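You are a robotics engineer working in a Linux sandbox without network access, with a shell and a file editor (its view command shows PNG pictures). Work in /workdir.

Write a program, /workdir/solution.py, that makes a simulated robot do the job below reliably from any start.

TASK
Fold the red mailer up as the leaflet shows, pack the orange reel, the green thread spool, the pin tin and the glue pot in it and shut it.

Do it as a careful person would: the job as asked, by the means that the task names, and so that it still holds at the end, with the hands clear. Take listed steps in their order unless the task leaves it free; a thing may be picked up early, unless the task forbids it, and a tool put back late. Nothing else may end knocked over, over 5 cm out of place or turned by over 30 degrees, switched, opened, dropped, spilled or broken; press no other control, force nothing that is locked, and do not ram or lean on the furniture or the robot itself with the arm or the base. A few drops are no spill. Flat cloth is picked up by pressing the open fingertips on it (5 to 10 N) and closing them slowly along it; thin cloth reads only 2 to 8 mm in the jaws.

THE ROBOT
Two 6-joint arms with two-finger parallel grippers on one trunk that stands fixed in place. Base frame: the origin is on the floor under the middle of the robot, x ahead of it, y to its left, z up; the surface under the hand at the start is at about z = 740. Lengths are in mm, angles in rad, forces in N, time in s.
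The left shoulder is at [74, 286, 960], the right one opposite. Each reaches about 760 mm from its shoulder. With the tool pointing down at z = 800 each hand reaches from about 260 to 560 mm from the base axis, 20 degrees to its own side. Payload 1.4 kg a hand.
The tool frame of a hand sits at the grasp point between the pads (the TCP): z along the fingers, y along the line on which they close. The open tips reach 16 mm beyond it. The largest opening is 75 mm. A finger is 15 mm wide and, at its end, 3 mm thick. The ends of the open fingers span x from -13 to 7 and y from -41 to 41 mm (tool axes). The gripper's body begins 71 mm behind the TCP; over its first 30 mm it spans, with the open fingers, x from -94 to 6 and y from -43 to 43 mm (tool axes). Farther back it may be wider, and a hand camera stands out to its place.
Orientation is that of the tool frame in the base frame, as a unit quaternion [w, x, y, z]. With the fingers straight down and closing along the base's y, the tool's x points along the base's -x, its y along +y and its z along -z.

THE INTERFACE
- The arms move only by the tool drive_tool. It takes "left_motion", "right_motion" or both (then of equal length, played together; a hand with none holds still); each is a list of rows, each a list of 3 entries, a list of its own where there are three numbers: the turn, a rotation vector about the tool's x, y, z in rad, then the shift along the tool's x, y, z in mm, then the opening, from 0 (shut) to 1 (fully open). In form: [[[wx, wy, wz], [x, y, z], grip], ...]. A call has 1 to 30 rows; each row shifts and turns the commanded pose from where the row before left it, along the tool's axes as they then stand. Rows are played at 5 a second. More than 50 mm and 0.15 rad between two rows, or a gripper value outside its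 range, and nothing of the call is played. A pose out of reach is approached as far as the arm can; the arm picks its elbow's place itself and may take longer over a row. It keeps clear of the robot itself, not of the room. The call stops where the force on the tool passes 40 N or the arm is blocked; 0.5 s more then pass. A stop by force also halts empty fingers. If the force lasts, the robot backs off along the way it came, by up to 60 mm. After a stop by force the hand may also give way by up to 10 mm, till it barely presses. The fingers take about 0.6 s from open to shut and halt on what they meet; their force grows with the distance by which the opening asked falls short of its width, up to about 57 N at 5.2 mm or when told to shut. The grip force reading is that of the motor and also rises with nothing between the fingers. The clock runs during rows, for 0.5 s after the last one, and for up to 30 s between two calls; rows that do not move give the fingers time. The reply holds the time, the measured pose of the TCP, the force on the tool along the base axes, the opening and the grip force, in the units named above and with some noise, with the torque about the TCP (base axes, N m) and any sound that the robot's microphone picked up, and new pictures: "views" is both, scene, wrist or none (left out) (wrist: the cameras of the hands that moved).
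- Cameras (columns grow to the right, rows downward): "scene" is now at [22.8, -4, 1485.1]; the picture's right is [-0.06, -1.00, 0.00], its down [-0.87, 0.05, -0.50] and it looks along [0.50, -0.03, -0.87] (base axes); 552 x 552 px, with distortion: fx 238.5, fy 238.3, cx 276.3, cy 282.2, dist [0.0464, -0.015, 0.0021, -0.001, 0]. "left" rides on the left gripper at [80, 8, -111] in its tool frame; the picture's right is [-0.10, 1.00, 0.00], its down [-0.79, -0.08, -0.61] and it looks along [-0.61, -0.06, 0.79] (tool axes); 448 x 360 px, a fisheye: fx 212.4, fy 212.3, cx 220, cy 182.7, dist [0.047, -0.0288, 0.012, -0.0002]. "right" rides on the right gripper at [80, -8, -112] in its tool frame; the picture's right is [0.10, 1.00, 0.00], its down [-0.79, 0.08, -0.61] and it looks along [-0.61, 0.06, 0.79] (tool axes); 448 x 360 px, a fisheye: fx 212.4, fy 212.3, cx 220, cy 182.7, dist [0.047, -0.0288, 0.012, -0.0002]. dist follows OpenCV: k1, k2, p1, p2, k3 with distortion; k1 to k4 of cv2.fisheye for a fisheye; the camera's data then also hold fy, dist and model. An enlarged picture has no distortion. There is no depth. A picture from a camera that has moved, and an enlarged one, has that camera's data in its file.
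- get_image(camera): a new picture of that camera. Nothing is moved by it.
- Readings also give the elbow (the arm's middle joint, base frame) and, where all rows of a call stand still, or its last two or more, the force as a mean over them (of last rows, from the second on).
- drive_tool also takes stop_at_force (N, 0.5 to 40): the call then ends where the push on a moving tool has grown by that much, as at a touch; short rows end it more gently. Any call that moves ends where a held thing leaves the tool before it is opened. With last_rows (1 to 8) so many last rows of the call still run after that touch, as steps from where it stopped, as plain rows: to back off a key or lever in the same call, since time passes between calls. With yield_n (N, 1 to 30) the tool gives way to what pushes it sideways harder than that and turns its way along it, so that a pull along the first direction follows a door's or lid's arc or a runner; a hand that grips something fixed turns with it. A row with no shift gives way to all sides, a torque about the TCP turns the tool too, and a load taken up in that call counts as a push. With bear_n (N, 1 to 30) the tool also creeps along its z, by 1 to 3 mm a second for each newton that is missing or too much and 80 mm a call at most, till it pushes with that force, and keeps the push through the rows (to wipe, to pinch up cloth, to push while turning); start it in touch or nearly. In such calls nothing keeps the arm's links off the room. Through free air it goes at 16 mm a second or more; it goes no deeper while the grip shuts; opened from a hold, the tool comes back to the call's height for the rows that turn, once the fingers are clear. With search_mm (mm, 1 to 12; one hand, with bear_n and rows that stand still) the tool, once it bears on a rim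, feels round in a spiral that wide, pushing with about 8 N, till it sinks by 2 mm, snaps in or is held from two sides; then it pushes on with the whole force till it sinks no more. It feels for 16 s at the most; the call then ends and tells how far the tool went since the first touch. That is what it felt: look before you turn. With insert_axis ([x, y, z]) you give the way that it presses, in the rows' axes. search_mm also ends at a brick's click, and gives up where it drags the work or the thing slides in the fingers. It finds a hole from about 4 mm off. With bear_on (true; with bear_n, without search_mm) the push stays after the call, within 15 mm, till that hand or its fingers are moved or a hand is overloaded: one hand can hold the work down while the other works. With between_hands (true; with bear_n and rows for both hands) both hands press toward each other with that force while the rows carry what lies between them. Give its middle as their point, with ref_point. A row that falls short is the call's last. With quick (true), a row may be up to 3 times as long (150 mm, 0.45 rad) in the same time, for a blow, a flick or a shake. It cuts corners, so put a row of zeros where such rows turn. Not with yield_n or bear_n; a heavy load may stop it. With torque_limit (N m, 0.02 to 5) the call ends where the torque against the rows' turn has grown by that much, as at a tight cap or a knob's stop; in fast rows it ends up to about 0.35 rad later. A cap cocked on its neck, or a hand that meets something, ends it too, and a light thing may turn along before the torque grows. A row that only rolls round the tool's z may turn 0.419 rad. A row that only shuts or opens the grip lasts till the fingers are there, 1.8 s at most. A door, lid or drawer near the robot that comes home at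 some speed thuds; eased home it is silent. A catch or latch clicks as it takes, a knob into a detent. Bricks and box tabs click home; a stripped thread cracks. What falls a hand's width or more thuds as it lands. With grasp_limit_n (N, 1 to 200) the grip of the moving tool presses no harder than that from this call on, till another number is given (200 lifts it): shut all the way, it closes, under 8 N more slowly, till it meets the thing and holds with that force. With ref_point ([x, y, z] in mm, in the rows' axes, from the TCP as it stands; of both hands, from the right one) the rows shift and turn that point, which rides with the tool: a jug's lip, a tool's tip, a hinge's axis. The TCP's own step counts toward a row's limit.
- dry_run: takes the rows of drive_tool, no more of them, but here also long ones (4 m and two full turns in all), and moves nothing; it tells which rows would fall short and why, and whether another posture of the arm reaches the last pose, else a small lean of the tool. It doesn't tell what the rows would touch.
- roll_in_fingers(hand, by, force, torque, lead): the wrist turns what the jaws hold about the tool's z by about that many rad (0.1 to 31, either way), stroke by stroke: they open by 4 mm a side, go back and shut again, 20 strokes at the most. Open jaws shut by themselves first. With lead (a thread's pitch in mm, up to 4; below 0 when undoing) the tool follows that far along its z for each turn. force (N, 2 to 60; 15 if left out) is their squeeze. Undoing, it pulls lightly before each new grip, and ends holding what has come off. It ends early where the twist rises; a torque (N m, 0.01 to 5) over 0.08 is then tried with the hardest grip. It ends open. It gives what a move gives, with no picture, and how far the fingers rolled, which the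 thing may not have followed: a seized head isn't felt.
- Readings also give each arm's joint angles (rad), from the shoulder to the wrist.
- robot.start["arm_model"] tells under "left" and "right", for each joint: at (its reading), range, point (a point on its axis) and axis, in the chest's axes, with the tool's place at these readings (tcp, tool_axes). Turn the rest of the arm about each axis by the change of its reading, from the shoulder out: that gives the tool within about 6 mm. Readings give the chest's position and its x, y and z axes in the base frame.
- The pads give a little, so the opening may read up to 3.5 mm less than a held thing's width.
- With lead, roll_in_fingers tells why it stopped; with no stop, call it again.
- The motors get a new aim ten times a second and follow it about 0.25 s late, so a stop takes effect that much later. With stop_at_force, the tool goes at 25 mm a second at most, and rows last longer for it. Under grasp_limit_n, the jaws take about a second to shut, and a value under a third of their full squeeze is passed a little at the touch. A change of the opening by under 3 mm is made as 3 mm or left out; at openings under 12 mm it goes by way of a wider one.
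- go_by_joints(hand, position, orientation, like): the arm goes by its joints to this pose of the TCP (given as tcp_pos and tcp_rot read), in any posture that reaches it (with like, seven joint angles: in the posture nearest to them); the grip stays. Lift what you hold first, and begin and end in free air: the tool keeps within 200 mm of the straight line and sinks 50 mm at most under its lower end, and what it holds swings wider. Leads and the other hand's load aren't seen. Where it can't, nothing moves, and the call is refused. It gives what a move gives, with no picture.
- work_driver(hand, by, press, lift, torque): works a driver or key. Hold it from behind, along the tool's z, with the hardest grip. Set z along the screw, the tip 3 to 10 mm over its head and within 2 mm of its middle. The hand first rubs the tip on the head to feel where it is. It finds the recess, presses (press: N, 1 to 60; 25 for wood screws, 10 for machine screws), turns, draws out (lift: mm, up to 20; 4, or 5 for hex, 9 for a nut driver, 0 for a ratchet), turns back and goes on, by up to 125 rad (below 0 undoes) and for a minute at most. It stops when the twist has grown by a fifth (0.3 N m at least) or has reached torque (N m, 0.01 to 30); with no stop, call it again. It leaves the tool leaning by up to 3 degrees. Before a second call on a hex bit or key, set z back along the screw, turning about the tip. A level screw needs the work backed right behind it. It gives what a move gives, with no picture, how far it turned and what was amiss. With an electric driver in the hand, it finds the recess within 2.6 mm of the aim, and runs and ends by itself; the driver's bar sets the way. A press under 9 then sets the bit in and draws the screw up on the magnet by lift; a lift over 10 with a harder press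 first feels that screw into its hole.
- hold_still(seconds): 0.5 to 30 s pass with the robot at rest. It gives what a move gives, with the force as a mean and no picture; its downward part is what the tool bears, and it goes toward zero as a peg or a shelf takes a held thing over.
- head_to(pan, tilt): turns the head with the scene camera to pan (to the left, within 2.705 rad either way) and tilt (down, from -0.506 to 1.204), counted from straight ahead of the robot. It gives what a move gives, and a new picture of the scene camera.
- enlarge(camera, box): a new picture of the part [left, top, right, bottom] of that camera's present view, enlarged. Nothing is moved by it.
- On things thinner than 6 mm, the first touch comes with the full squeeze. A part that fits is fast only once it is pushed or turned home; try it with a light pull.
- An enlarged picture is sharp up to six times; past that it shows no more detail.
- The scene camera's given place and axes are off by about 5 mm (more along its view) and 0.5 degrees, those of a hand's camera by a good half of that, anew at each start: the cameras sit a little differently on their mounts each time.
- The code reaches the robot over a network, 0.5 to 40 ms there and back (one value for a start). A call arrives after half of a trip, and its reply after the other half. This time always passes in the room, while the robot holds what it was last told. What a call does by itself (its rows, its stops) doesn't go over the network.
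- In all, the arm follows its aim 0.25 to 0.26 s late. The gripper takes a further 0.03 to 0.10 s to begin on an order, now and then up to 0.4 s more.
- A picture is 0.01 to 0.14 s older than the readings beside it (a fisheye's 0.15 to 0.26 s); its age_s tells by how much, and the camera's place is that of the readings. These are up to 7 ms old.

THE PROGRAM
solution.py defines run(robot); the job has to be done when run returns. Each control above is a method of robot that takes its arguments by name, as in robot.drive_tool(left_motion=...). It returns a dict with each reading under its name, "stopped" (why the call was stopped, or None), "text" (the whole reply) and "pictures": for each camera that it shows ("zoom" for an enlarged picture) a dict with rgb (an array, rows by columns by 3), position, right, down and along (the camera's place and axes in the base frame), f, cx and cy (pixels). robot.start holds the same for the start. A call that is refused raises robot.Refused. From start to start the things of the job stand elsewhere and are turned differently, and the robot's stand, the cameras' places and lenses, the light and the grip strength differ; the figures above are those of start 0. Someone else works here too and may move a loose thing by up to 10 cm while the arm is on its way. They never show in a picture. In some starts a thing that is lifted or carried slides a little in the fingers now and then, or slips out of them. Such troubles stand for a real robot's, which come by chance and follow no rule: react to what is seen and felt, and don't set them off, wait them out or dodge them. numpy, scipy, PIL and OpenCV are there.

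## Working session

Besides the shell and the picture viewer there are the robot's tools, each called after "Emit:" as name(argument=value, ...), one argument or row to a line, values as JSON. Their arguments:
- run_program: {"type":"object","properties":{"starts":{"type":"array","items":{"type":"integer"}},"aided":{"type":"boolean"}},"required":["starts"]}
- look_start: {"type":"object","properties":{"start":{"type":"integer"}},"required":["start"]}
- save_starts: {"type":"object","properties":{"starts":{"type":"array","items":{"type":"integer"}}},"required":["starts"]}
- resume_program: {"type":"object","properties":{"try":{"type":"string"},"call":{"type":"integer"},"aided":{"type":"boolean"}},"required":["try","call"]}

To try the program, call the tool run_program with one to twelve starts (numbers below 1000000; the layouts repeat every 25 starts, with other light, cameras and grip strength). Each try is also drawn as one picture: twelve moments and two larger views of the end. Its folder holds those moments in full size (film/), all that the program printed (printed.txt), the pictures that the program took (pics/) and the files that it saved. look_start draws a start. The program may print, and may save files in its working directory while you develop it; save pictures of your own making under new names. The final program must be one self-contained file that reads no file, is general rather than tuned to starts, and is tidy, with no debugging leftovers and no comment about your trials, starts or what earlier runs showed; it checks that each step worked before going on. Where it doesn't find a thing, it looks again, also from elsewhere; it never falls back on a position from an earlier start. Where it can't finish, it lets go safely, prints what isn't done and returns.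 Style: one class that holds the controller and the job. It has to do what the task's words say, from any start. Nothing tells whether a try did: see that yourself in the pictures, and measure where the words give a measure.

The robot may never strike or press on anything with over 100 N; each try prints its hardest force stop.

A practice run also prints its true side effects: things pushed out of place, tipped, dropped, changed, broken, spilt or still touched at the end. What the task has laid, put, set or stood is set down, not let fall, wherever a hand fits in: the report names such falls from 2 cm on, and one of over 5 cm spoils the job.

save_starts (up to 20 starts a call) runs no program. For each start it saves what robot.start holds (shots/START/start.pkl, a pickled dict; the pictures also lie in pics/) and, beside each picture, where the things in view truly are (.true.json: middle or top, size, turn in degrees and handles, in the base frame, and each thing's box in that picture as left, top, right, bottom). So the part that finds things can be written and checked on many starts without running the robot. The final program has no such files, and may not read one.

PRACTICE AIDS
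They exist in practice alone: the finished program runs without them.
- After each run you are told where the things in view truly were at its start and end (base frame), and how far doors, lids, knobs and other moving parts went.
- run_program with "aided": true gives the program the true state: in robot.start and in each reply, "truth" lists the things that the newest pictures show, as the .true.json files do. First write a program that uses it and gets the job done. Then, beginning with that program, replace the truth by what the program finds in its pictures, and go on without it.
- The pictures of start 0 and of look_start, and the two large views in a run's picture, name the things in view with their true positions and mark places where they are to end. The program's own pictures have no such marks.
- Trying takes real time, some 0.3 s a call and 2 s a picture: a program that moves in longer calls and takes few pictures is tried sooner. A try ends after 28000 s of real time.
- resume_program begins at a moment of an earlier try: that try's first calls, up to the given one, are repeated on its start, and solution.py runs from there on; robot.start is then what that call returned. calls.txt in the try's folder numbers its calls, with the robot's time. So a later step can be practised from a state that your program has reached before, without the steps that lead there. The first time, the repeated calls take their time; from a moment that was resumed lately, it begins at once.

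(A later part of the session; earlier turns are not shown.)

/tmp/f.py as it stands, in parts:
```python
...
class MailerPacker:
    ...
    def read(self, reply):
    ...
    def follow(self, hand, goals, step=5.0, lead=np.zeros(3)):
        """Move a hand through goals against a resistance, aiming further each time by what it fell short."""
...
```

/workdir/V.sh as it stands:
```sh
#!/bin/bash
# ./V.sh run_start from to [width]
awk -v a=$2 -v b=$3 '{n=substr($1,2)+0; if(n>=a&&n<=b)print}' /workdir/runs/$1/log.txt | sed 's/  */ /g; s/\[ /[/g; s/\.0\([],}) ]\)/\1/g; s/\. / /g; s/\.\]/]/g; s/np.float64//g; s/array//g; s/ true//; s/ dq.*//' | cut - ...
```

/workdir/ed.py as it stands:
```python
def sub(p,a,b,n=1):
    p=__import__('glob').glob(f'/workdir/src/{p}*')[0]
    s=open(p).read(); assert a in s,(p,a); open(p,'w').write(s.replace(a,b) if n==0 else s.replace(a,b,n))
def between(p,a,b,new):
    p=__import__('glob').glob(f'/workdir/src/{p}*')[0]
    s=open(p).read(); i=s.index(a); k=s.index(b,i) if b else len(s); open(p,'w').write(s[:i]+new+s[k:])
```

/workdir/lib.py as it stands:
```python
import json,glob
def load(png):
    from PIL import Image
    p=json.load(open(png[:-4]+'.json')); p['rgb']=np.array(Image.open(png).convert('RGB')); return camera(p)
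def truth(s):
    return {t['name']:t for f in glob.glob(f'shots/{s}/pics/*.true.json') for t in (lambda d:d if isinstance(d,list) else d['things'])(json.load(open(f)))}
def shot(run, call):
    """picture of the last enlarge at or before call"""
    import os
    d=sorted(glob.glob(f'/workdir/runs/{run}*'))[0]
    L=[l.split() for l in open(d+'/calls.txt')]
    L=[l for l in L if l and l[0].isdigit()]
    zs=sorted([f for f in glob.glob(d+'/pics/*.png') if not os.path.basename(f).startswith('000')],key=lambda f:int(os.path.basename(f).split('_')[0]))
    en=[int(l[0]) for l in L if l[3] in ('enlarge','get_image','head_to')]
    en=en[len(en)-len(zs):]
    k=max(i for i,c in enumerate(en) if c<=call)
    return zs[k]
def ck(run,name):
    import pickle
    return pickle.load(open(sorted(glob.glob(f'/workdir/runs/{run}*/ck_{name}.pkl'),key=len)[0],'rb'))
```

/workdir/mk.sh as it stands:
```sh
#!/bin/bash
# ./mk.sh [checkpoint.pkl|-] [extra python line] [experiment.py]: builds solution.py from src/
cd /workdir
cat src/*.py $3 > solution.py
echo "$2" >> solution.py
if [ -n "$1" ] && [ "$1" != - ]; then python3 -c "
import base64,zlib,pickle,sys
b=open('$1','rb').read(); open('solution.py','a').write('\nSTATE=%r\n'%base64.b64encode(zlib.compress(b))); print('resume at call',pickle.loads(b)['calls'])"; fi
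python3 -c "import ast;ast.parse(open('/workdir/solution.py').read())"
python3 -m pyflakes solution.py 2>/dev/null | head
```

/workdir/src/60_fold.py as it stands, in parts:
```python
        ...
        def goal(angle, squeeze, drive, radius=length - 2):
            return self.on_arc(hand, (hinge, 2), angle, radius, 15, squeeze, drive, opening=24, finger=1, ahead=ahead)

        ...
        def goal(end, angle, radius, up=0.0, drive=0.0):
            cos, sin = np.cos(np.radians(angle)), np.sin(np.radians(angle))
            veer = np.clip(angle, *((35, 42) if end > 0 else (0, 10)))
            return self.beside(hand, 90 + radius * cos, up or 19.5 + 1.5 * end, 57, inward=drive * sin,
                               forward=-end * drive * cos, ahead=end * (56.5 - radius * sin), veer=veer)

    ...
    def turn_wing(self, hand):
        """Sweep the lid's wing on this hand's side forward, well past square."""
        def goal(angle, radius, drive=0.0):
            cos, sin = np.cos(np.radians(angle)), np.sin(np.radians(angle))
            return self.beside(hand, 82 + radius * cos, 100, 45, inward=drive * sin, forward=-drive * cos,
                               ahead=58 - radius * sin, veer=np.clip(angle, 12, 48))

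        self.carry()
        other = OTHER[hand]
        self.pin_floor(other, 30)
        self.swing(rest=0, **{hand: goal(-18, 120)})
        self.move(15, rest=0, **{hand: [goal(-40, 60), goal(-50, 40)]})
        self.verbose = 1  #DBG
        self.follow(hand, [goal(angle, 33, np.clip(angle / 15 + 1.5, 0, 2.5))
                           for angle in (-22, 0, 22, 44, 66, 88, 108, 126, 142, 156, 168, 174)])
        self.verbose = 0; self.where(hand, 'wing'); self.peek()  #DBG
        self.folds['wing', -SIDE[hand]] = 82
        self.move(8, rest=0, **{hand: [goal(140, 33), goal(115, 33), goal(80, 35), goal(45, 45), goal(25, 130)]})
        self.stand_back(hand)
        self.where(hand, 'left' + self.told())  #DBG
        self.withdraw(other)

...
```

```bash
cd /workdir && ./V.sh 095_start220 0 2000; cat runs/095_start220/calls.txt | tail -32; ls runs/095_start220/pics | tail -20
```

```text
#497 survey [402.4 1 -89.9] {'back': 90} 201 0.83 0.027 | [401, 1] -90 t0 
#500 survey [402.3 0.9 -89.8] {} 148 0.8 0.046 | [401, 1] -90 t0 frw=89 lewt=89 lefre=90 leiw=90 leow=90 lebe=90 bw=89 tfl=20
#503 hold l [-31.6 2.7 0.3] e [-1.6 -7.3 -2.7] F [3.2 -1.3 23.6] w 0.0
#504 survey [402.5 0.6 -89.8] {} 176 0.87 0.036 | [401, 1] -90 t0 leiw=90 frw=89 bw=89 leow=90 lefre=90 lebe=90 lewt=89 riw=90 row=90
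#507 follow [0.4 1.9 -1.9] lead [0 0 0] | [401, 1] -90 t0 leiw=90 frw=89 bw=89 leow=90 lefre=90 lebe=90 lewt=89 rwt=89 rbe=90
#508 follow [0.7 -1.9 -3 ] lead [-0.2 -1 0.9] | [401, 1] -90 t0 rliw=9 leiw=90 frw=89 bw=91 leow=90 lefre=90 lebe=90 lewt=89 rwt=89 rbe=90
#509 follow [1.5 0.2 -0.9] lead [-0.6 -0 2.4] | [401, 1] -90 t0 rliw=20 leiw=90 frw=89 bw=91 leow=90 lefre=90 lebe=90 rwt=89 lewt=89 rbe=90
#510 follow [1.8 -0.3 0.4] lead [-1.3 -0.1 2.9] | [401, 1] -90 t0 rliw=43 leiw=90 frw=89 rwt=89 bw=91 leow=90 lefre=90 lebe=90 lewt=89 rbe=90
#511 follow [2.3 10.1 8.1] lead [-2.2 0.1 2.7] | [401, 1] -90 t0 rliw=52 leiw=90 frw=89 bw=91 leow=90 rwt=89 lefre=90 lebe=90 lewt=89 rbe=90
#512 follow [8.8 19.3 9.3] lead [-3.4 -5 -1.4] | [401, 1] -90 t0 rliw=52 leiw=90 frw=89 bw=91 leow=90 rwt=89 lefre=90 lebe=90 lewt=89 rbe=90
#513 follow [14.9 20.6 7.4] lead [-7.7 -14.6 -6 ] | [401, 1] -90 t0 rliw=58 leiw=90 frw=89 bw=91 leow=90 rwt=89 lefre=90 lebe=90 lewt=89 rbe=90
#514 follow [20.3 21 4.8] lead [-15.2 -24.9 -9.7] | [402, 2] -90 t0 rliw=66 leiw=90 frw=89 bw=91 leow=90 rwt=89 lefre=90 lebe=90 lewt=89 rbe=90
#515 follow [19.4 21.2 4.3] lead [-22.4 -31.4 -10.7] | [406, 6] -87 t0 rliw=72 leiw=90 frw=89 bw=91 rwt=89 leow=90 lefre=90 lebe=90 lewt=89 rbe=90
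#516 follow [18 21.7 5.4] lead [-23.6 -30.9 -9.5] | [408, 9] -85 t0 rliw=76 leiw=90 frw=89 bw=91 leow=90 rwt=89 lefre=90 lebe=90 lewt=89 rbe=90
#517 follow [16.6 19.6 5 ] lead [-24 -30.7 -9 ] | [410, 10] -84 t0 rliw=77 leiw=90 frw=89 bw=91 leow=90 rwt=89 lefre=90 lebe=90 lewt=89 rbe=90
#518 follow [15.2 19.4 5 ] lead [-24.4 -30.5 -8.7] | [411, 12] -83 t0 rliw=78 leiw=90 frw=89 bw=91 leow=90 rwt=89 lefre=90 lebe=90 lewt=89 rbe=90
#518 wing r [64.4 74 105 ] e [39.5 50 13.6] F [10.9 -4.6 5 ] w 0
#519 | [411, 12] -83 t0 rliw=78 leiw=90 frw=89 bw=91 leow=90 rwt=89 lefre=90 lebe=90 lewt=89 rbe=90
#521 left| [410, 11] -83 t0 leiw=90 frw=90 bw=91 leow=90 lefre=90 lebe=90 lewt=89 riw=90 row=90 r [519.1 -117.5 188.5] e [-1.1 -2.8 -1.5] F [0.8 1 -2.1] w 74.9
#526 survey [411.2 11.8 -82.2] {('wing', 1): 44, 'lid': 5, 'flap': 18} 193 0.85 0.025 | [410, 11] -83 t0 
#526 == failed | [410, 11] -83 t0 
495 865.9 s enlarge
496 866.0 s enlarge
497 866.1 s enlarge
498 870.1 s drive_tool
499 873.0 s drive_tool
500 873.1 s enlarge
501 875.7 s drive_tool
502 879.9 s drive_tool
503 880.8 s drive_tool
504 880.8 s enlarge
505 884.0 s drive_tool
506 886.0 s drive_tool
507 887.5 s drive_tool
508 888.9 s drive_tool
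509 890.6 s drive_tool
510 893.4 s drive_tool
511 894.7 s drive_tool
512 896.3 s drive_tool
513 897.9 s drive_tool
514 899.4 s drive_tool
515 900.8 s drive_tool
516 901.9 s drive_tool
517 903.0 s drive_tool
518 904.0 s drive_tool
519 904.0 s enlarge
520 909.9 s drive_tool
521 912.8 s drive_tool
522 914.6 s drive_tool
523 916.1 s drive_tool
524 918.7 s drive_tool
525 922.3 s drive_tool
526 922.3 s enlarge
551_zoom.json
551_zoom.png
552_zoom.json
552_zoom.png
555_zoom.json
555_zoom.png
559_zoom.json
559_zoom.png
575_zoom.json
575_zoom.png
582_zoom.json
582_zoom.png
```

```bash
cd /workdir && cat src/00_head.py src/05_box.py src/30_ctrl.py src/99_run.py
```

```text
"""Fold the red mailer, pack the four things in it and shut it.

Lengths are in mm, forces in N and angles in degrees, but for joint angles (rad).
The box frame lies on the table under the middle of the mailer's floor: y points to the lid, z up.
"""
import re
from functools import partial
from itertools import takewhile
from operator import itemgetter
from types import SimpleNamespace

import cv2
import numpy as np
from scipy.optimize import least_squares
from scipy.spatial.transform import Rotation
import pickle, json  #DBG
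np.set_printoptions(precision=1, suppress=True, linewidth=200)  #DBG

TABLE = 740.0
HANDS = ('left', 'right')
SIDE = {'left': 1, 'right': -1}
OTHER = {'left': 'right', 'right': 'left'}
TIP = 16.0
OPEN = 75.0

# The arm: joint ranges, and how its soft joints differ from their commands and their readings.
JOINT_MIN = np.array([-2.583, -1.536, 0.035, -1.536, 0.035, -2.059])
JOINT_MAX = np.array([3.019, 2.059, 3.054, 1.536, 3.107, 2.059])
STIFFNESS = np.array([80.0, 80.0, 80.0, 10.0, 10.0, 10.0])
FRICTION = np.array([4.5, 5.0, 16.0, 21.0, 17.5, 13.5]) / 1000
LOAD_FRICTION = np.array([0.0, 2.3, 0.0, 0.0, 0.0, 0.0]) / 1000
DROOP = np.array([0.0, 3.0, 4.0, -1.0, 0.0, 0.0]) / 1000
BACKLASH = np.radians([0.16, 0.1, 0.05, 0.2, 0.2, 0.23])
FLEX = np.radians([0.0, 0.04, 0.07, 0.05, 0.0, 0.0])
# How far off each calibrated figure may be: joint zeros, the arm's seat (shift, turn), the camera's mount (shift, turn).
ARM_SPREAD = np.r_[np.radians([0.6, 0.8, 0.6, 3, 2.5, 2.5]), [3] * 3, [0.006] * 3, [4] * 3, [0.005] * 3]
NEUTRAL = np.array([0.0, 0.6, 1.5, 1.04, 1.57, 0.0])
CAMERA = np.array([80.0, 0.0, -111.0])
TRUNK_CORNER = np.array([185.0, 0.0, 875.0])
APEX = np.array([5.0, 39.4, TIP])

CARD = 3.0


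def mirrored(half):
    return half + [(-x, y) for x, y in half[::-1] if x]


def blank_panels():
    """The panels of the flat blank, each with its parent, the foot of its hinge and its outline."""
    flap = [(76.5, 225.2), (76.5, 260), (74.1, 269), (67.5, 275.6), (58.5, 278)]
    panels = {'floor': (None, None, mirrored([(93.3, -56.5), (93.3, 56.5)])),
              'front': ('floor', (0, -56.5), mirrored([(0, -104), (7.8, -107), (11, -115), (90, -115), (90, -56.5)])),
              'back': ('floor', (0, 56.5), mirrored([(90, 56.5), (90, 115.8)])),
              'lid': ('back', (0, 115.8), mirrored([(82, 115.8), (82, 225.2)])),
              'flap': ('lid', (0, 225.2), mirrored(flap))}
    ear = [(90, 59), (140, 59), (142.5, 62.5), (142.5, 97), (118, 111.5), (90, 113)]
    wing = [(82, 116), (100, 124), (116, 140), (126, 156), (132, 167), (132, 201), (82, 219)]
    for side in (1, -1):
        for name, parent, hinge, outline in (
                ('front ear', 'front', 89.9, [(x, -y) for x, y in ear[::-1]]),
                ('back ear', 'back', 89.9, ear),
                ('wing', 'lid', 82, wing),
                ('outer', 'floor', 93.3, [(93.3, -57.7), (152.2, -57.7), (152.2, 57.7), (93.3, 57.7)]),
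                ('top', ('outer', side), 152.2, [(152.2, -54), (159, -54), (159, 54), (152.2, 54)]),
                ('inner', ('top', side), 159, [(159, -53.7), (217, -51), (217, 51), (159, 53.7)])):
            panels[name, side] = parent, (side * hinge, 0), [(side * x, y) for x, y in outline[::side]]
    return {name: (parent, hinge, np.array(outline, float)) for name, (parent, hinge, outline) in panels.items()}


PANELS = blank_panels()
FLAT = {name: 0.0 for name in PANELS if name != 'floor'}
EARS = [(ear, side) for ear in ('front ear', 'back ear') for side in (1, -1)]
MIDDLE = np.array([0.0, 57.0, 0.0])
WALL_HINGE = 56.5, 2

# Notches in the flat blank's outline: where a fingertip sits, and from where it gets there. Two that face each other
# make a cage, in which the blank has to follow the fingertips.
EAR_ROOT, THUMB_CUT = [(-148, -63, 0), (-157, -72, 0)], [(0, -109, 0), (0, -124, 0)]
WING_ROOT, FLAP_ROOT = [(103, 119, 0), (121, 125, 0)], [(83, 227, 0), (91, 236, 0)]
CAGES = [np.array(pair[::order]) * [side, 1, 1] for side in (1, -1) for order in (1, -1) for pair in (
    (EAR_ROOT, np.negative(EAR_ROOT)), (EAR_ROOT, WING_ROOT), (EAR_ROOT, FLAP_ROOT), (THUMB_CUT, WING_ROOT),
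    (np.multiply(WING_ROOT, [-1, 1, 1]), WING_ROOT))]

# The poses (x, y, yaw) in which the mailer is worked on.
LID_RIGHT, LID_AWAY = np.array([400.0, 30.0, 180.0]), np.array([410.0, 0.0, -90.0])

# Places (x, y toward the hand's side, height) and leans (heading toward that side, tilt) to calibrate from.
VIEWPOINTS = [(360, 200, 150, 0, 0), (400, 240, 90, -90, 18), (330, 150, 100, -40, 30), (440, 130, 90, 0, 22),
              (300, 70, 110, -90, 5), (390, 110, 80, -90, 38), (290, 240, 90, 20, 12), (380, 60, 130, -50, 15)]


# What is to be packed, in this order. Each has its size as it lies flat and as it may land after a slip,
# and a least and a most warmth, yellowness and lightness.
# The hand holds it with this tilt and its tips that far past the middle, lowers it into the box at entry (out, ahead)
# and sets it down at spot; then it is shoved sideways till it is stowed that far out.
ITEMS = [dict(name='pin tin', sizes=[(56, 38, 17), (56, 17, 38), (38, 17, 56)], least=(-1, -1.5, -1.5),
              most=(-0.12, -0.33, 1), tilt=33, past=17, entry=(8, -24), spot=(16, -24), stowed=43),
         dict(name='orange reel', sizes=[(54, 54, 16)], least=(0.13, 0.08, -1.2), most=(0.8, 1.5, 1),
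              tilt=44, past=5, entry=(16, 20), spot=(-14, 26), stowed=-44),
         dict(name='glue pot', sizes=[(44, 44, 26)], least=(-0.2, -0.32, -0.7), most=(0.06, -0.075, 2),
              tilt=44, past=5, entry=(-20, 22), spot=(-20, 29), stowed=-48),
         dict(name='green thread spool', sizes=[(34, 34, 26)], least=(-1.5, -0.12, -1.6), most=(-0.2, 0.6, 1),
              tilt=33, past=4, entry=(21, -14), spot=(21, -14), stowed=21)]

class Setback(Exception):
    """A step did not go as planned."""


class MailerPacker:
    """Controller for the two soft arms, and the job itself."""

    def __init__(self, robot):
        self.robot = robot
        self.calls = 0  #DBG
        self.truth = {}  #DBG
        self.logfile = open('log.txt', 'w')  #DBG
        self.arms = {hand: SimpleNamespace(model=arm_model(hand, np.zeros(18)), way=np.zeros(6), adrift=True)
                     for hand in HANDS}
        self.heard = ''
        self.load = None
        self.read(robot.start)
        for hand, arm in self.arms.items():
            arm.command = arm.read
            self.take_over(hand)
        self.pose = np.zeros(3)
        self.folds = dict(FLAT)
        self.head_error = np.zeros(6)
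        self.head = None
        self.items = [SimpleNamespace(**item, size=item['sizes'][0], place=None, yaw=0.0, hand=None, upset=False)
                      for item in ITEMS]

    # ---------------------------------------------------------------- talking to the robot

    def log(self, *words):  #DBG
        print(f'#{self.calls}', *words, file=self.logfile, flush=True)  #DBG

    def read(self, reply):
        self.reply = reply
        for hand, arm in self.arms.items():
            if hand + '_tcp_pos' in reply:
                w, x, y, z = reply[hand + '_tcp_rot']
                arm.read = np.array(reply[hand + '_tcp_pos']), Rotation.from_quat([x, y, z, w]).as_matrix()
                arm.q = np.delete(reply[hand + '_joint angles'], 2)
                arm.force = np.array(reply[hand + '_contact_force'])
                arm.width = reply[hand + '_opening']
        for t in reply.get('truth') or []: self.truth[t['name']] = t  #DBG
        extra = [l for l in reply['text'].split('\n') if l.strip() and not l.startswith(('left_', 'right_', 'chest', 'head pan', 'clock', 'left joints allow', 'right joints allow', 'stops so far'))]  #DBG
        if self.calls and (extra or reply.get('stopped')) and 'left_tcp_pos' in reply and 'cx and cy' not in reply['text']: self.log('!!', ' | '.join(extra)[:170])  #DBG
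        return reply

    def call(self, name, **arguments):
        self.calls += 1  #DBG
        try:
            return self.read(getattr(self.robot, name)(**arguments))
        except self.robot.Refused as refusal:
            for hand in HANDS:
                self.cast_off(hand)
            raise Setback(str(refusal)) from refusal

    def true_pose(self, hand):
        arm = self.arms[hand]
        return true_pose(hand, arm.model, arm.q, arm.way, torques(hand, arm.q)[0])

    def fingertip(self, hand, finger=0):
        tcp, tool = self.true_pose(hand)
        return tcp + tool @ [0, finger * self.arms[hand].width / 2, TIP]

    def take_over(self, hand):
        """Plan on from where the arm is read to be."""
        arm = self.arms[hand]
        arm.goal = stop(self.fingertip(hand), self.true_pose(hand)[1], min(arm.width, OPEN) * (arm.width > 3))
        arm.turning_point = self.posture(hand, arm.goal)[0]

    def cast_off(self, hand):
        """Note that the robot no longer has the command that was reckoned for this hand."""
        self.arms[hand].command, self.arms[hand].adrift = self.arms[hand].read, True
        self.take_over(hand)

    # ---------------------------------------------------------------- moving

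    def posture(self, hand, goal):
        """True joint angles at a goal, and by how much they keep within their ranges."""
        model = self.arms[hand].model
        return joints_for(hand, model.seat.T @ (tcp_of(goal) - model.shift), model.seat.T @ goal.tool)

    def command_for(self, hand, goal):
        """The pose to command so that the tool truly gets to the goal and pushes as the goal asks."""
        arm = self.arms[hand]
        q, margin = self.posture(hand, goal)
        self.worst = min(getattr(self, 'worst', 1), margin)  #DBG
        moved = np.abs(q - arm.turning_point) > 0.002
        arm.way = np.where(moved, np.sign(q - arm.turning_point), arm.way)
        arm.turning_point = np.where(moved, q, arm.turning_point)
        weight, load = torques(hand, q, goal.push)
        tcp, tool = chain(hand, q + load / STIFFNESS)[:2]
        load /= max(1, np.linalg.norm(tcp - tcp_of(goal)) / 115, np.linalg.norm(between(tool, goal.tool)) / 0.4)
        lag = (BACKLASH + FRICTION + LOAD_FRICTION * np.abs(weight - load)) * arm.way
        q = q - arm.model.zero - DROOP + lag + load / STIFFNESS - FLEX * (weight - load)
        arm.asked = np.clip(q, JOINT_MIN + 0.01, JOINT_MAX - 0.01)
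        return chain(hand, arm.asked)[:2]

    def rows_for(self, paths):
        """Rows that take each hand through its goals, and for each row the number of its goal."""
        rows, numbers = {hand: [] for hand in paths}, []
        for number, goals in enumerate(zip(*paths.values())):
            aims = {hand: self.command_for(hand, goal) for hand, goal in zip(paths, goals)}
            parts = 1 + int(max(max(np.linalg.norm(aim[0] - self.arms[hand].command[0]) / 49,
                                    np.linalg.norm(between(self.arms[hand].command[1], aim[1])) / 0.148)
                                for hand, aim in aims.items()))
            numbers += [number] * parts
            for hand, goal in zip(paths, goals):
                arm = self.arms[hand]
                (place, tool), aim = arm.command, aims[hand]
                twist, shift = between(tool, aim[1]) / parts, (aim[0] - place) / parts
                for _ in range(parts):
                    rows[hand].append([twist.round(9).tolist(), (tool.T @ shift).round(7).tolist(), goal.opening / OPEN])
                    tool = tool @ turn(twist)
                arm.command, arm.goal = aim, goal
        return rows, numbers

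    def play(self, paths, rest=1, **options):
        """Send each hand through its goals, one row a goal. Card that slips from between the fingers is no mishap."""
        self.worst = 1  #DBG
        rows, numbers = self.rows_for(paths)
        if self.worst < 0: self.log('!! margin', list(paths), round(self.worst, 2))  #DBG
        for hand_rows in rows.values():
            hand_rows += [[[0.0] * 3, [0.0] * 3, hand_rows[-1][2]]] * rest
        for first in range(0, len(hand_rows), 30):
            reply = self.call('drive_tool', **{hand + '_motion': rows[hand][first:first + 30] for hand in rows},
                              **options)
            self.heard += reply['text']
            shortfall = max(map(float, re.findall(r'short by ([\d.]+) mm', reply['text'])), default=-1)
            if reply['stopped'] or shortfall > 8:
                break
            for hand in paths:
                self.arms[hand].adrift |= shortfall >= 0
        else:
            return
        idle = {hand: arm.goal for hand, arm in self.arms.items()}
        for hand in HANDS if reply['stopped'] else paths:
            self.cast_off(hand)
        if self.load or 'left the tool' not in (reply['stopped'] or ''):
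            raise Setback(reply['stopped'] or 'a hand fell short of its way')
        row = first + int(re.search(r'stopped in row (\d+)', reply['text']).group(1))
        number = numbers[min(row, len(numbers) - 1)]
        self.move(4, rest=0, **{**idle, **{hand: path[number] for hand, path in paths.items()}})
        self.play({hand: path[number:] for hand, path in paths.items()}, rest, **options)

    def move(self, step=20.0, rest=1, **ways):
        """Move hands in straight lines through waypoints, in step with each other; step is in mm a row."""
        ways = {hand: [self.arms[hand].goal] + (way if isinstance(way, list) else [way])
                for hand, way in ways.items()}
        paths = {hand: [] for hand in ways}
        for index in range(1, max(map(len, ways.values()))):
            legs = {hand: (way[min(index - 1, len(way) - 1)], way[min(index, len(way) - 1)])
                    for hand, way in ways.items()}
            length = max(max(np.linalg.norm(blend(first, second, 0).point - second.point),
                             120 * np.linalg.norm(between(first.tool, second.tool)),
                             2.5 * np.linalg.norm(second.push - first.push),
                             0.5 * abs(second.opening - first.opening)) for first, second in legs.values())
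            count = max(1, int(np.ceil(length / step)))
            for hand, leg in legs.items():
                paths[hand] += [blend(*leg, (row + 1) / count) for row in range(count)]
        self.play(paths, rest)

    def swing(self, rest=1, **goals):
        """Move hands to goals along straight lines in joint space; for free air."""
        if min(self.posture(hand, goal)[1] for hand, goal in goals.items()) < -0.3:
            raise Setback('the work is out of reach')
        ends = {hand: [self.posture(hand, goal)[0] for goal in (self.arms[hand].goal, goals[hand])] for hand in goals}
        count = 1 + int(max(np.abs((last - first) * [13, 13, 13, 9, 9, 8]).max() for first, last in ends.values()))
        paths = {hand: [] for hand in goals}
        for hand, (first, last) in ends.items():
            model = self.arms[hand].model
            for row in range(1, count):
                tcp, tool = chain(hand, first + (last - first) * row / count)[:2]
                paths[hand].append(stop(model.seat @ (tcp + TIP * tool[:, 2]) + model.shift, model.seat @ tool,
                                        goals[hand].opening))
            paths[hand].append(goals[hand])
        self.play(paths, rest)
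        for hand, goal in goals.items():
            if rest and np.linalg.norm(self.fingertip(hand, goal.finger) - goal.point) > 9: self.where(hand, '!! astray')  #DBG
            if self.arms[hand].adrift or rest and np.linalg.norm(self.fingertip(hand, goal.finger) - goal.point) > 9:
                self.anchor(hand, goal)

    def follow(self, hand, goals, step=5.0, lead=np.zeros(3)):
        """Move a hand through goals against a resistance, aiming further each time by what it fell short."""
        for goal in goals:
            self.move(step, **{hand: self.altered(goal, lead, push=goal.push)})
            short = goal.point - self.fingertip(hand, goal.finger)
            if getattr(self, 'verbose', 0): self.log('  follow', spin(self.pose[2]).T @ -short, 'lead', spin(self.pose[2]).T @ lead, self.told())  #DBG
            lead = lead + 0.5 * short
            lead /= max(1, np.linalg.norm(lead) / 40)
        return lead

    def grip(self, hand, opening, limit=200):
        """Open or close the jaws while the arm stands still; they squeeze no harder than the limit from now on."""
        goal = self.arms[hand].goal
        self.play({hand: [stop(tcp_of(goal) + TIP * goal.tool[:, 2], goal.tool, opening, goal.push)]},
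                  grasp_limit_n=limit)

    def anchor(self, hand, goal):
        """Tie the reckoned command to the robot's own again, at a goal in free air."""
        arm = self.arms[hand]
        arm.command, arm.goal, arm.adrift = self.command_for(hand, goal), goal, False
        x, y, z, w = Rotation.from_matrix(arm.command[1]).as_quat().tolist()
        self.call('go_by_joints', hand=hand, position=arm.command[0].tolist(), orientation=[w, x, y, z])

    def parked(self, hand):
        return stop([290, 520 * SIDE[hand], TABLE + 190], pointing(45 * SIDE[hand], 0))

    # ---------------------------------------------------------------- the job

    def achieve(self, act, check):
        """Take a step till it has worked, standing back after each setback. A step without a check checks itself."""
        for _ in range(4):
            try:
                try:
                    act()
                    if not check:
                        return True
                except Setback as setback:
                    print('Setback:', setback)
                    self.log('== SETBACK', setback); self.peek('==')  #DBG
                    self.retreat()
                if check and check():
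                    return True
                self.log('== failed', self.told())  #DBG
            except Setback as setback:
                print('Setback:', setback)
                self.log('== SETBACK2', setback)  #DBG
                self.retreat()
            if globals().get('ONCE'): break  #DBG
        return False

    def steps(self):
        """The steps of the job: what each does, how, and how it is checked."""
        steps = [('finding the mailer', self.calibrate, None),
                 ('making room for it', self.clear_lane, None),
                 ('creasing the tuck flap', self.lift_flap, self.flap_is_up),
                 ('raising the front and back walls', self.raise_walls, self.walls_are_up)]
        for what, act, check in (('turning in the {} ears', self.turn_ears, self.ears_are_in),
                                 ('rolling the {} side', self.roll_side, self.side_is_fast),
                                 ('folding the {} wing', self.turn_wing, self.wing_is_in)):
            steps += [(what.format(hand), partial(act, hand), partial(check, hand)) for hand in HANDS[::-1]]
        steps += [(f'packing the {item.name}', partial(self.pack, item), None) for item in self.items]
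        return steps + [('shutting the lid', self.shut, self.is_shut)]

    def run(self):
        steps = self.steps()
        names = 'cal lane flap walls ears1 ears side1 sides wing1 wings tin reel pot spool shut'.split()  #DBG
        for index, (_, act, check) in enumerate(steps):
            if hasattr(self, 'stage') and index <= names.index(self.stage): continue  #DBG
            if not self.achieve(act, check):
                print('Not done:', ', '.join(step[0] for step in steps[index:]))
                return
            self.stage = names[index]; self.log('==', self.stage, self.told()); self.checkpoint(self.stage)  #DBG
            if self.stage == globals().get('LAST'): return  #DBG
        print('The mailer is folded, packed and shut.')


def run(robot):
    if 'STATE' in globals(): j = MailerPacker(robot); j.restore(); return j.run()  #DBG
    MailerPacker(robot).run()
```

```bash
cd /workdir && cat M.py; ls runs/095_start220 runs/095_start220/film; ls runs/095_start220/pics | tail -30 | tr '\n' ' '; cat src/10_geom.py | sed -n 1,146p
```

```text
import sys,glob,json
from PIL import Image
exec(open('/workdir/lib.py').read())
# M.py cols size run:call ...
cols,size=int(sys.argv[1]),int(sys.argv[2]); A=sys.argv[3:]
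W=Image.new('RGB',(cols*size,((len(A)-1)//cols+1)*size))
for i,a in enumerate(A):
    r,c=a.split(':'); im=Image.open(shot(r,int(c))).convert('RGB'); im.thumbnail((size,size)) if im.size[0]>size else None
    im=im.resize((size,int(size*im.size[1]/im.size[0]))).point(lambda v:255*(v/255)**0.7)
    W.paste(im,(i%cols*size,i//cols*size))
W.save('/workdir/pics/m1.png')
runs/095_start220:
calls.txt
film
film.png
log.txt
pics
printed.txt
solution.py

runs/095_start220/film:
00_0s.png
01_43s.png
02_77s.png
03_114s.png
04_166s.png
05_234s.png
06_291s.png
07_409s.png
08_560s.png
09_693s.png
10_810s.png
11_922s.png
551_zoom.json 551_zoom.png 552_zoom.json 552_zoom.png 555_zoom.json 555_zoom.png 559_zoom.json 559_zoom.png 575_zoom.json 575_zoom.png 582_zoom.json 582_zoom.png 
def turn(vector):
    """Rotation matrix of a rotation vector (rad)."""
    return cv2.Rodrigues(np.asarray(vector, float))[0]


def spin(degrees):
    return turn([0, 0, np.radians(degrees)])


def between(first, second):
    """Rotation vector that takes one frame to another, in the first one's axes."""
    return Rotation.from_matrix(first.T @ second).as_rotvec()


def wrap(degrees):
    return (degrees + 180) % 360 - 180


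def pointing(heading, tilt, roll=0.0):
    """Tool frame whose fingers point down, lean by tilt toward heading and are rolled about themselves."""
    return spin(heading) @ turn([0, -np.radians(tilt), 0]) @ np.diag([-1.0, 1.0, -1.0]) @ spin(roll)


def chain(hand, q):
    """TCP, tool frame, and a point and the axis of each joint."""
    side = SIDE[hand]
    frame = turn([0, 0, -side * q[0]])
    across = frame[:, 1]
    points = [np.array([60.0, 300.0 * side, 960.0])]
    points.append(points[0] + 20 * frame[:, 0])
    for pitch, link in ((q[1], [0, 0, 264]), (q[2] - np.pi / 2, [245, 0, 60]), (q[3], [74, 0, 0])):
        frame = frame @ turn([0, pitch, 0])
        points.append(points[-1] + frame @ link)
    points.append(points[-1])
    swing = side * frame[:, 2]
    frame = frame @ turn([0, 0, side * (q[4] - np.pi / 2)]) @ turn([-side * q[5], 0, 0])
    tool = np.column_stack([-frame[:, 2], frame[:, 1], frame[:, 0]])
    axes = np.array([[0, 0, -side], across, across, across, swing, -side * tool[:, 2]])
    return points[-1] + tool @ [44, 0, 166.3], tool, np.array(points), axes


def joints_for(hand, tcp, tool):
    """Joint angles for a tool pose, and by how much (rad) they keep within their ranges."""
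    side = SIDE[hand]
    wrist = tcp - tool @ [44, 0, 166.3] - [60, 300 * side, 960]
    azimuth = np.arctan2(wrist[1], wrist[0])
    local = turn([0, 0, -azimuth]) @ tool
    pitch = np.arctan2(-local[2, 2], local[0, 2])
    swing = np.arcsin(np.clip(local[1, 2], -1, 1))
    across = (turn([0, pitch, 0]) @ turn([0, 0, swing])).T @ local[:, 1]
    out = np.hypot(wrist[0], wrist[1]) - 20 - 74 * np.cos(pitch)
    up = wrist[2] + 74 * np.sin(pitch)
    upper, fore, span = 264.0, np.hypot(245, 60), np.hypot(out, up)
    cosine = (span ** 2 - upper ** 2 - fore ** 2) / (2 * upper * fore)
    bend = np.arccos(np.clip(cosine, -1, 1))
    shoulder = np.arctan2(out, up) - np.arctan2(fore * np.sin(bend), upper + fore * np.cos(bend))
    elbow = bend + np.arctan2(60, 245)
    q = np.array([-side * azimuth, shoulder, elbow, pitch - shoulder - elbow + np.pi / 2,
                  np.pi / 2 + side * swing, -side * np.arctan2(across[2], across[1])])
    off_trunk = (tcp + tool @ CAMERA - TRUNK_CORNER)[[0, 2]].max()
    margin = min((q - JOINT_MIN).min(), (JOINT_MAX - q).min(), 2 * (0.95 - cosine), off_trunk / 200)
    return np.clip(q, JOINT_MIN + 0.01, JOINT_MAX - 0.01), margin


def torques(hand, q, push=np.zeros(3)):
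    """Joint torques (N m) of the arm's own weight, and of a push of the fingertips."""
    tcp, tool, points, axes = chain(hand, q)
    masses = (((points[1] + points[2]) / 2, 1.4, 2), ((points[2] + points[3]) / 2, 1.0, 3),
              (points[4], 0.85, 4), (tcp + tool @ [-44, 0, -90], 0.7, 6))
    weight = np.zeros(6)
    for centre, mass, carriers in masses:
        weight[:carriers] += (np.cross(centre - points, [0, 0, -9.81 * mass]) * axes).sum(1)[:carriers]
    return weight / 1000, (np.cross(tcp + TIP * tool[:, 2] - points, push) * axes).sum(1) / 1000


def arm_model(hand, figures):
    """How an arm truly differs from its readings. The readings are about right at the neutral posture."""
    seat, shoulder = turn(figures[9:12]), np.array([60.0, 300.0 * SIDE[hand], 960.0])
    neutral = seat @ (chain(hand, NEUTRAL + figures[:6] + FLEX * torques(hand, NEUTRAL)[0])[0] - shoulder)
    return SimpleNamespace(zero=figures[:6], seat=seat, mount_shift=figures[12:15], mount_turn=turn(figures[15:]),
                           shift=chain(hand, NEUTRAL)[0] + figures[6:9] - neutral - seat @ shoulder)


def true_pose(hand, model, q, way, weight):
    """TCP and tool frame for read joint angles, after the joints last moved the given way."""
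    tcp, tool = chain(hand, q + model.zero + FLEX * weight - BACKLASH * way)[:2]
    return model.seat @ tcp + model.shift, model.seat @ tool


def on_hand(view, pose, model):
    """A hand camera's view, with the camera where it truly sits in the tool frame."""
    tcp, tool = pose
    return placed(view, tool.T @ (view.place - tcp) + model.mount_shift, model.mount_turn @ tool.T @ view.axes)


def stop(point, tool, opening=OPEN, push=(0, 0, 0), finger=0):
    """A waypoint: the place of the tips' middle (finger 0) or of the inner edge of one tip (+1, -1)."""
    return SimpleNamespace(point=np.asarray(point, float), tool=tool, opening=float(opening),
                           push=np.asarray(push, float), finger=finger)


def tcp_of(goal):
    return goal.point - goal.tool @ [0, goal.finger * goal.opening / 2, TIP]


def blend(first, second, share):
    start = tcp_of(first) + first.tool @ [0, second.finger * first.opening / 2, TIP]
    return stop(start + share * (second.point - start), first.tool @ turn(share * between(first.tool, second.tool)),
                first.opening + share * (second.opening - first.opening),
                first.push + share * (second.push - first.push), second.finger)


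def panel_frames(pose, folds):
    """For each panel, the turn and shift that take it from the flat blank to its place in the base frame."""
    frames = {'floor': (spin(pose[2]), np.array([pose[0], pose[1], TABLE]))}
    for name, (parent, hinge, _) in PANELS.items():
        if parent:
            fold = turn(np.radians(folds[name]) * np.sign([hinge[1], -hinge[0], 0]))
            axes, origin = frames[parent]
            pivot = np.array([*hinge, CARD / 2])
            frames[name] = axes @ fold, origin + axes @ (pivot - fold @ pivot)
    return frames


def side_folds(hand, *angles):
    """The folds of the outer wall, the top and the inner wall on a hand's side of the box."""
    return {(name, -SIDE[hand]): angle for name, angle in zip(('outer', 'top', 'inner'), angles)}


def on_table(pose, points):
    """Points of the box frame in the base frame, for a pose (x, y, yaw) of the mailer."""
    return np.asarray(points) @ spin(pose[2]).T + [pose[0], pose[1], TABLE]


def off_by(pose, target, tolerance):
    """Whether a pose differs from a target by more than the tolerance in x, y or yaw."""
    return np.abs(np.r_[target[:2] - pose[:2], wrap(target[2] - pose[2])] / tolerance).max() > 1


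def slide_way(pose, target):
    """Poses, in small steps, that take the flat blank to a target, turning it about its middle."""
    first, last, turned = on_table(pose, MIDDLE), on_table(target, MIDDLE), wrap(target[2] - pose[2])
    shares = np.linspace(0, 1, 2 + int(max(np.linalg.norm(last - first) / 25, abs(turned) / 8)))
    return [np.r_[(first + share * (last - first) - spin(yaw) @ MIDDLE)[:2], yaw]
            for share, yaw in zip(shares, pose[2] + shares * turned)]
```

View /workdir/runs/095_start220/film.png

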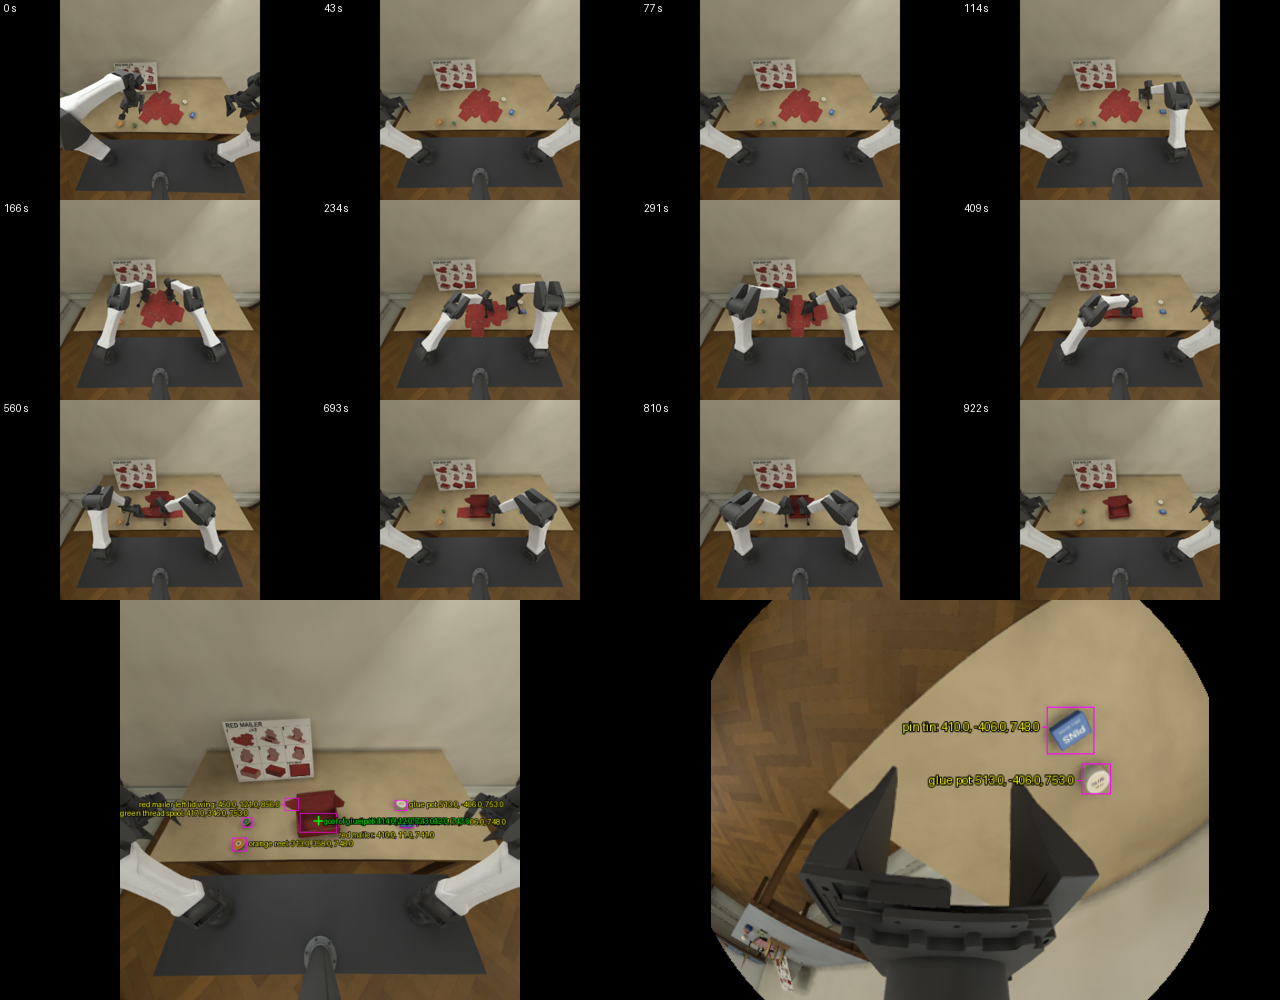

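```bash
cd /workdir && cat > /tmp/e.py <<'EOF'
exec(open('/workdir/ed.py').read())
sub('60',"""        self.follow(hand, [goal(angle, 33, np.clip(angle / 15 + 1.5, 0, 2.5))
                           for angle in (-22, 0, 22, 44, 66, 88, 108, 126, 142, 156, 168, 174)])
""","""        self.follow(hand, [goal(angle, np.interp(angle, [22, 50, 100, 140], [33, 37, 37, 33]),
                                np.interp(angle, [-22, 22, 54, 100, 140], [0, 2.5, 4.5, 4.5, 2.5]))
                           for angle in (-22, 0, 22, 42, 54, 65, 76, 88, 100, 113, 127, 142, 156, 168, 174)])
""")
sub('60',"82 + radius * cos, 100, 45,","82 + radius * cos, 101, 45,")
EOF
python3 /tmp/e.py && ./mk.sh runs/092_start220/ck_sides.pkl "LAST='wings'; ONCE=1"
```

```text
resume at call 496
```

Emit:
resume_program(
  try="092_start220",
  call=496,
  aided=true,
)

```text
start 220: the program ran to its end; ended at 980 s after 66 calls; force stops 0; side effects: none; picture: runs/096_start220/film.png
truly, at the start (base frame, mm): red mailer middle [521.0, 46.0, 741.0], turned 146.0 degrees; orange reel middle [313.0, 358.0, 748.0], turned 40.0 degrees; red mailer inside top [519.0, 42.0, 743.0], turned 146.0 degrees; green thread spool middle [298.0, 229.0, 753.0], turned -120.0 degrees; pin tin middle [404.0, -301.0, 748.0], turned -32.0 degrees; glue pot middle [549.0, -244.0, 753.0], turned 87.0 degrees; red mailer right inner wall middle [366.0, 151.0, 741.0], turned to 0.0 degrees (shut 90.0, open 0.0); red mailer right wall top middle [392.0, 133.0, 741.0], turned to 0.0 degrees (shut 90.0, open 0.0); red mailer right outer wall middle [419.0, 115.0, 741.0], turned to -0.0 degrees (shut 90.0, open 0.0); red mailer right back ear middle [379.0, 40.0, 741.0], turned to 0.0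 degrees (shut 90.0, open 0.0); red mailer right front ear middle [474.0, 180.0, 741.0], turned to -0.0 degrees (shut 90.0, open 0.0); red mailer right lid wing middle [339.0, -38.0, 741.0], turned to 0.0 degrees (shut 90.0, open 0.0); red mailer back wall middle [473.0, -26.0, 741.0], turned to -0.0 degrees (shut 90.0, open 0.0); red mailer front wall middle [569.0, 117.0, 741.0], turned to 0.0 degrees (shut 90.0, open 0.0); red mailer lid middle [425.0, -95.0, 741.0], turned to -0.0 degrees (shut 90.0, open 0.0); red mailer tuck flap middle [380.0, -162.0, 741.0], turned to -0.0 degrees (shut 90.0, open 0.0)
truly, at the end (base frame, mm): red mailer middle [401.0, 0.0, 741.0], turned -90.0 degrees; orange reel middle [313.0, 358.0, 748.0], turned 40.0 degrees; red mailer inside top [405.0, 0.0, 743.0], turned -90.0 degrees; green thread spool middle [417.0, 346.0, 753.0], turned -48.0 degrees; pin tin middle [410.0, -406.0, 748.0], turned -90.0 degrees; glue pot middle [513.0, -406.0, 753.0], turned 87.0 degrees
truly, parts that move: red mailer right inner wall turns from 90 (shut) to 0 (open) degrees: 0 at the start, 0 to 90.2 on the way, 90.2 at the end; red mailer right wall top turns from 90 (shut) to 0 (open) degrees: 0 at the start, 0 to 89.1 on the way, 89.1 at the end; red mailer right outer wall turns from 90 (shut) to 0 (open) degrees: -0 at the start, -0 to 89.5 on the way, 89.5 at the end; red mailer right back ear turns from 90 (shut) to 0 (open) degrees: 0 at the start, 0 to 0 on the way, 0 at the end; red mailer right front ear turns from 90 (shut) to 0 (open) degrees: -0 at the start, -0 to 89.5 on the way, 89.5 at the end; red mailer right lid wing turns from 90 (shut) to 0 (open) degrees: 0 at the start, 0 to 172 on the way, 91.6 at the end; red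 mailer back wall turns from 90 (shut) to 0 (open) degrees: -0 at the start, -0 to 91.3 on the way, 89.2 at the end; red mailer front wall turns from 90 (shut) to 0 (open) degrees: 0 at the start, 0 to 89.5 on the way, 89.5 at the end
```

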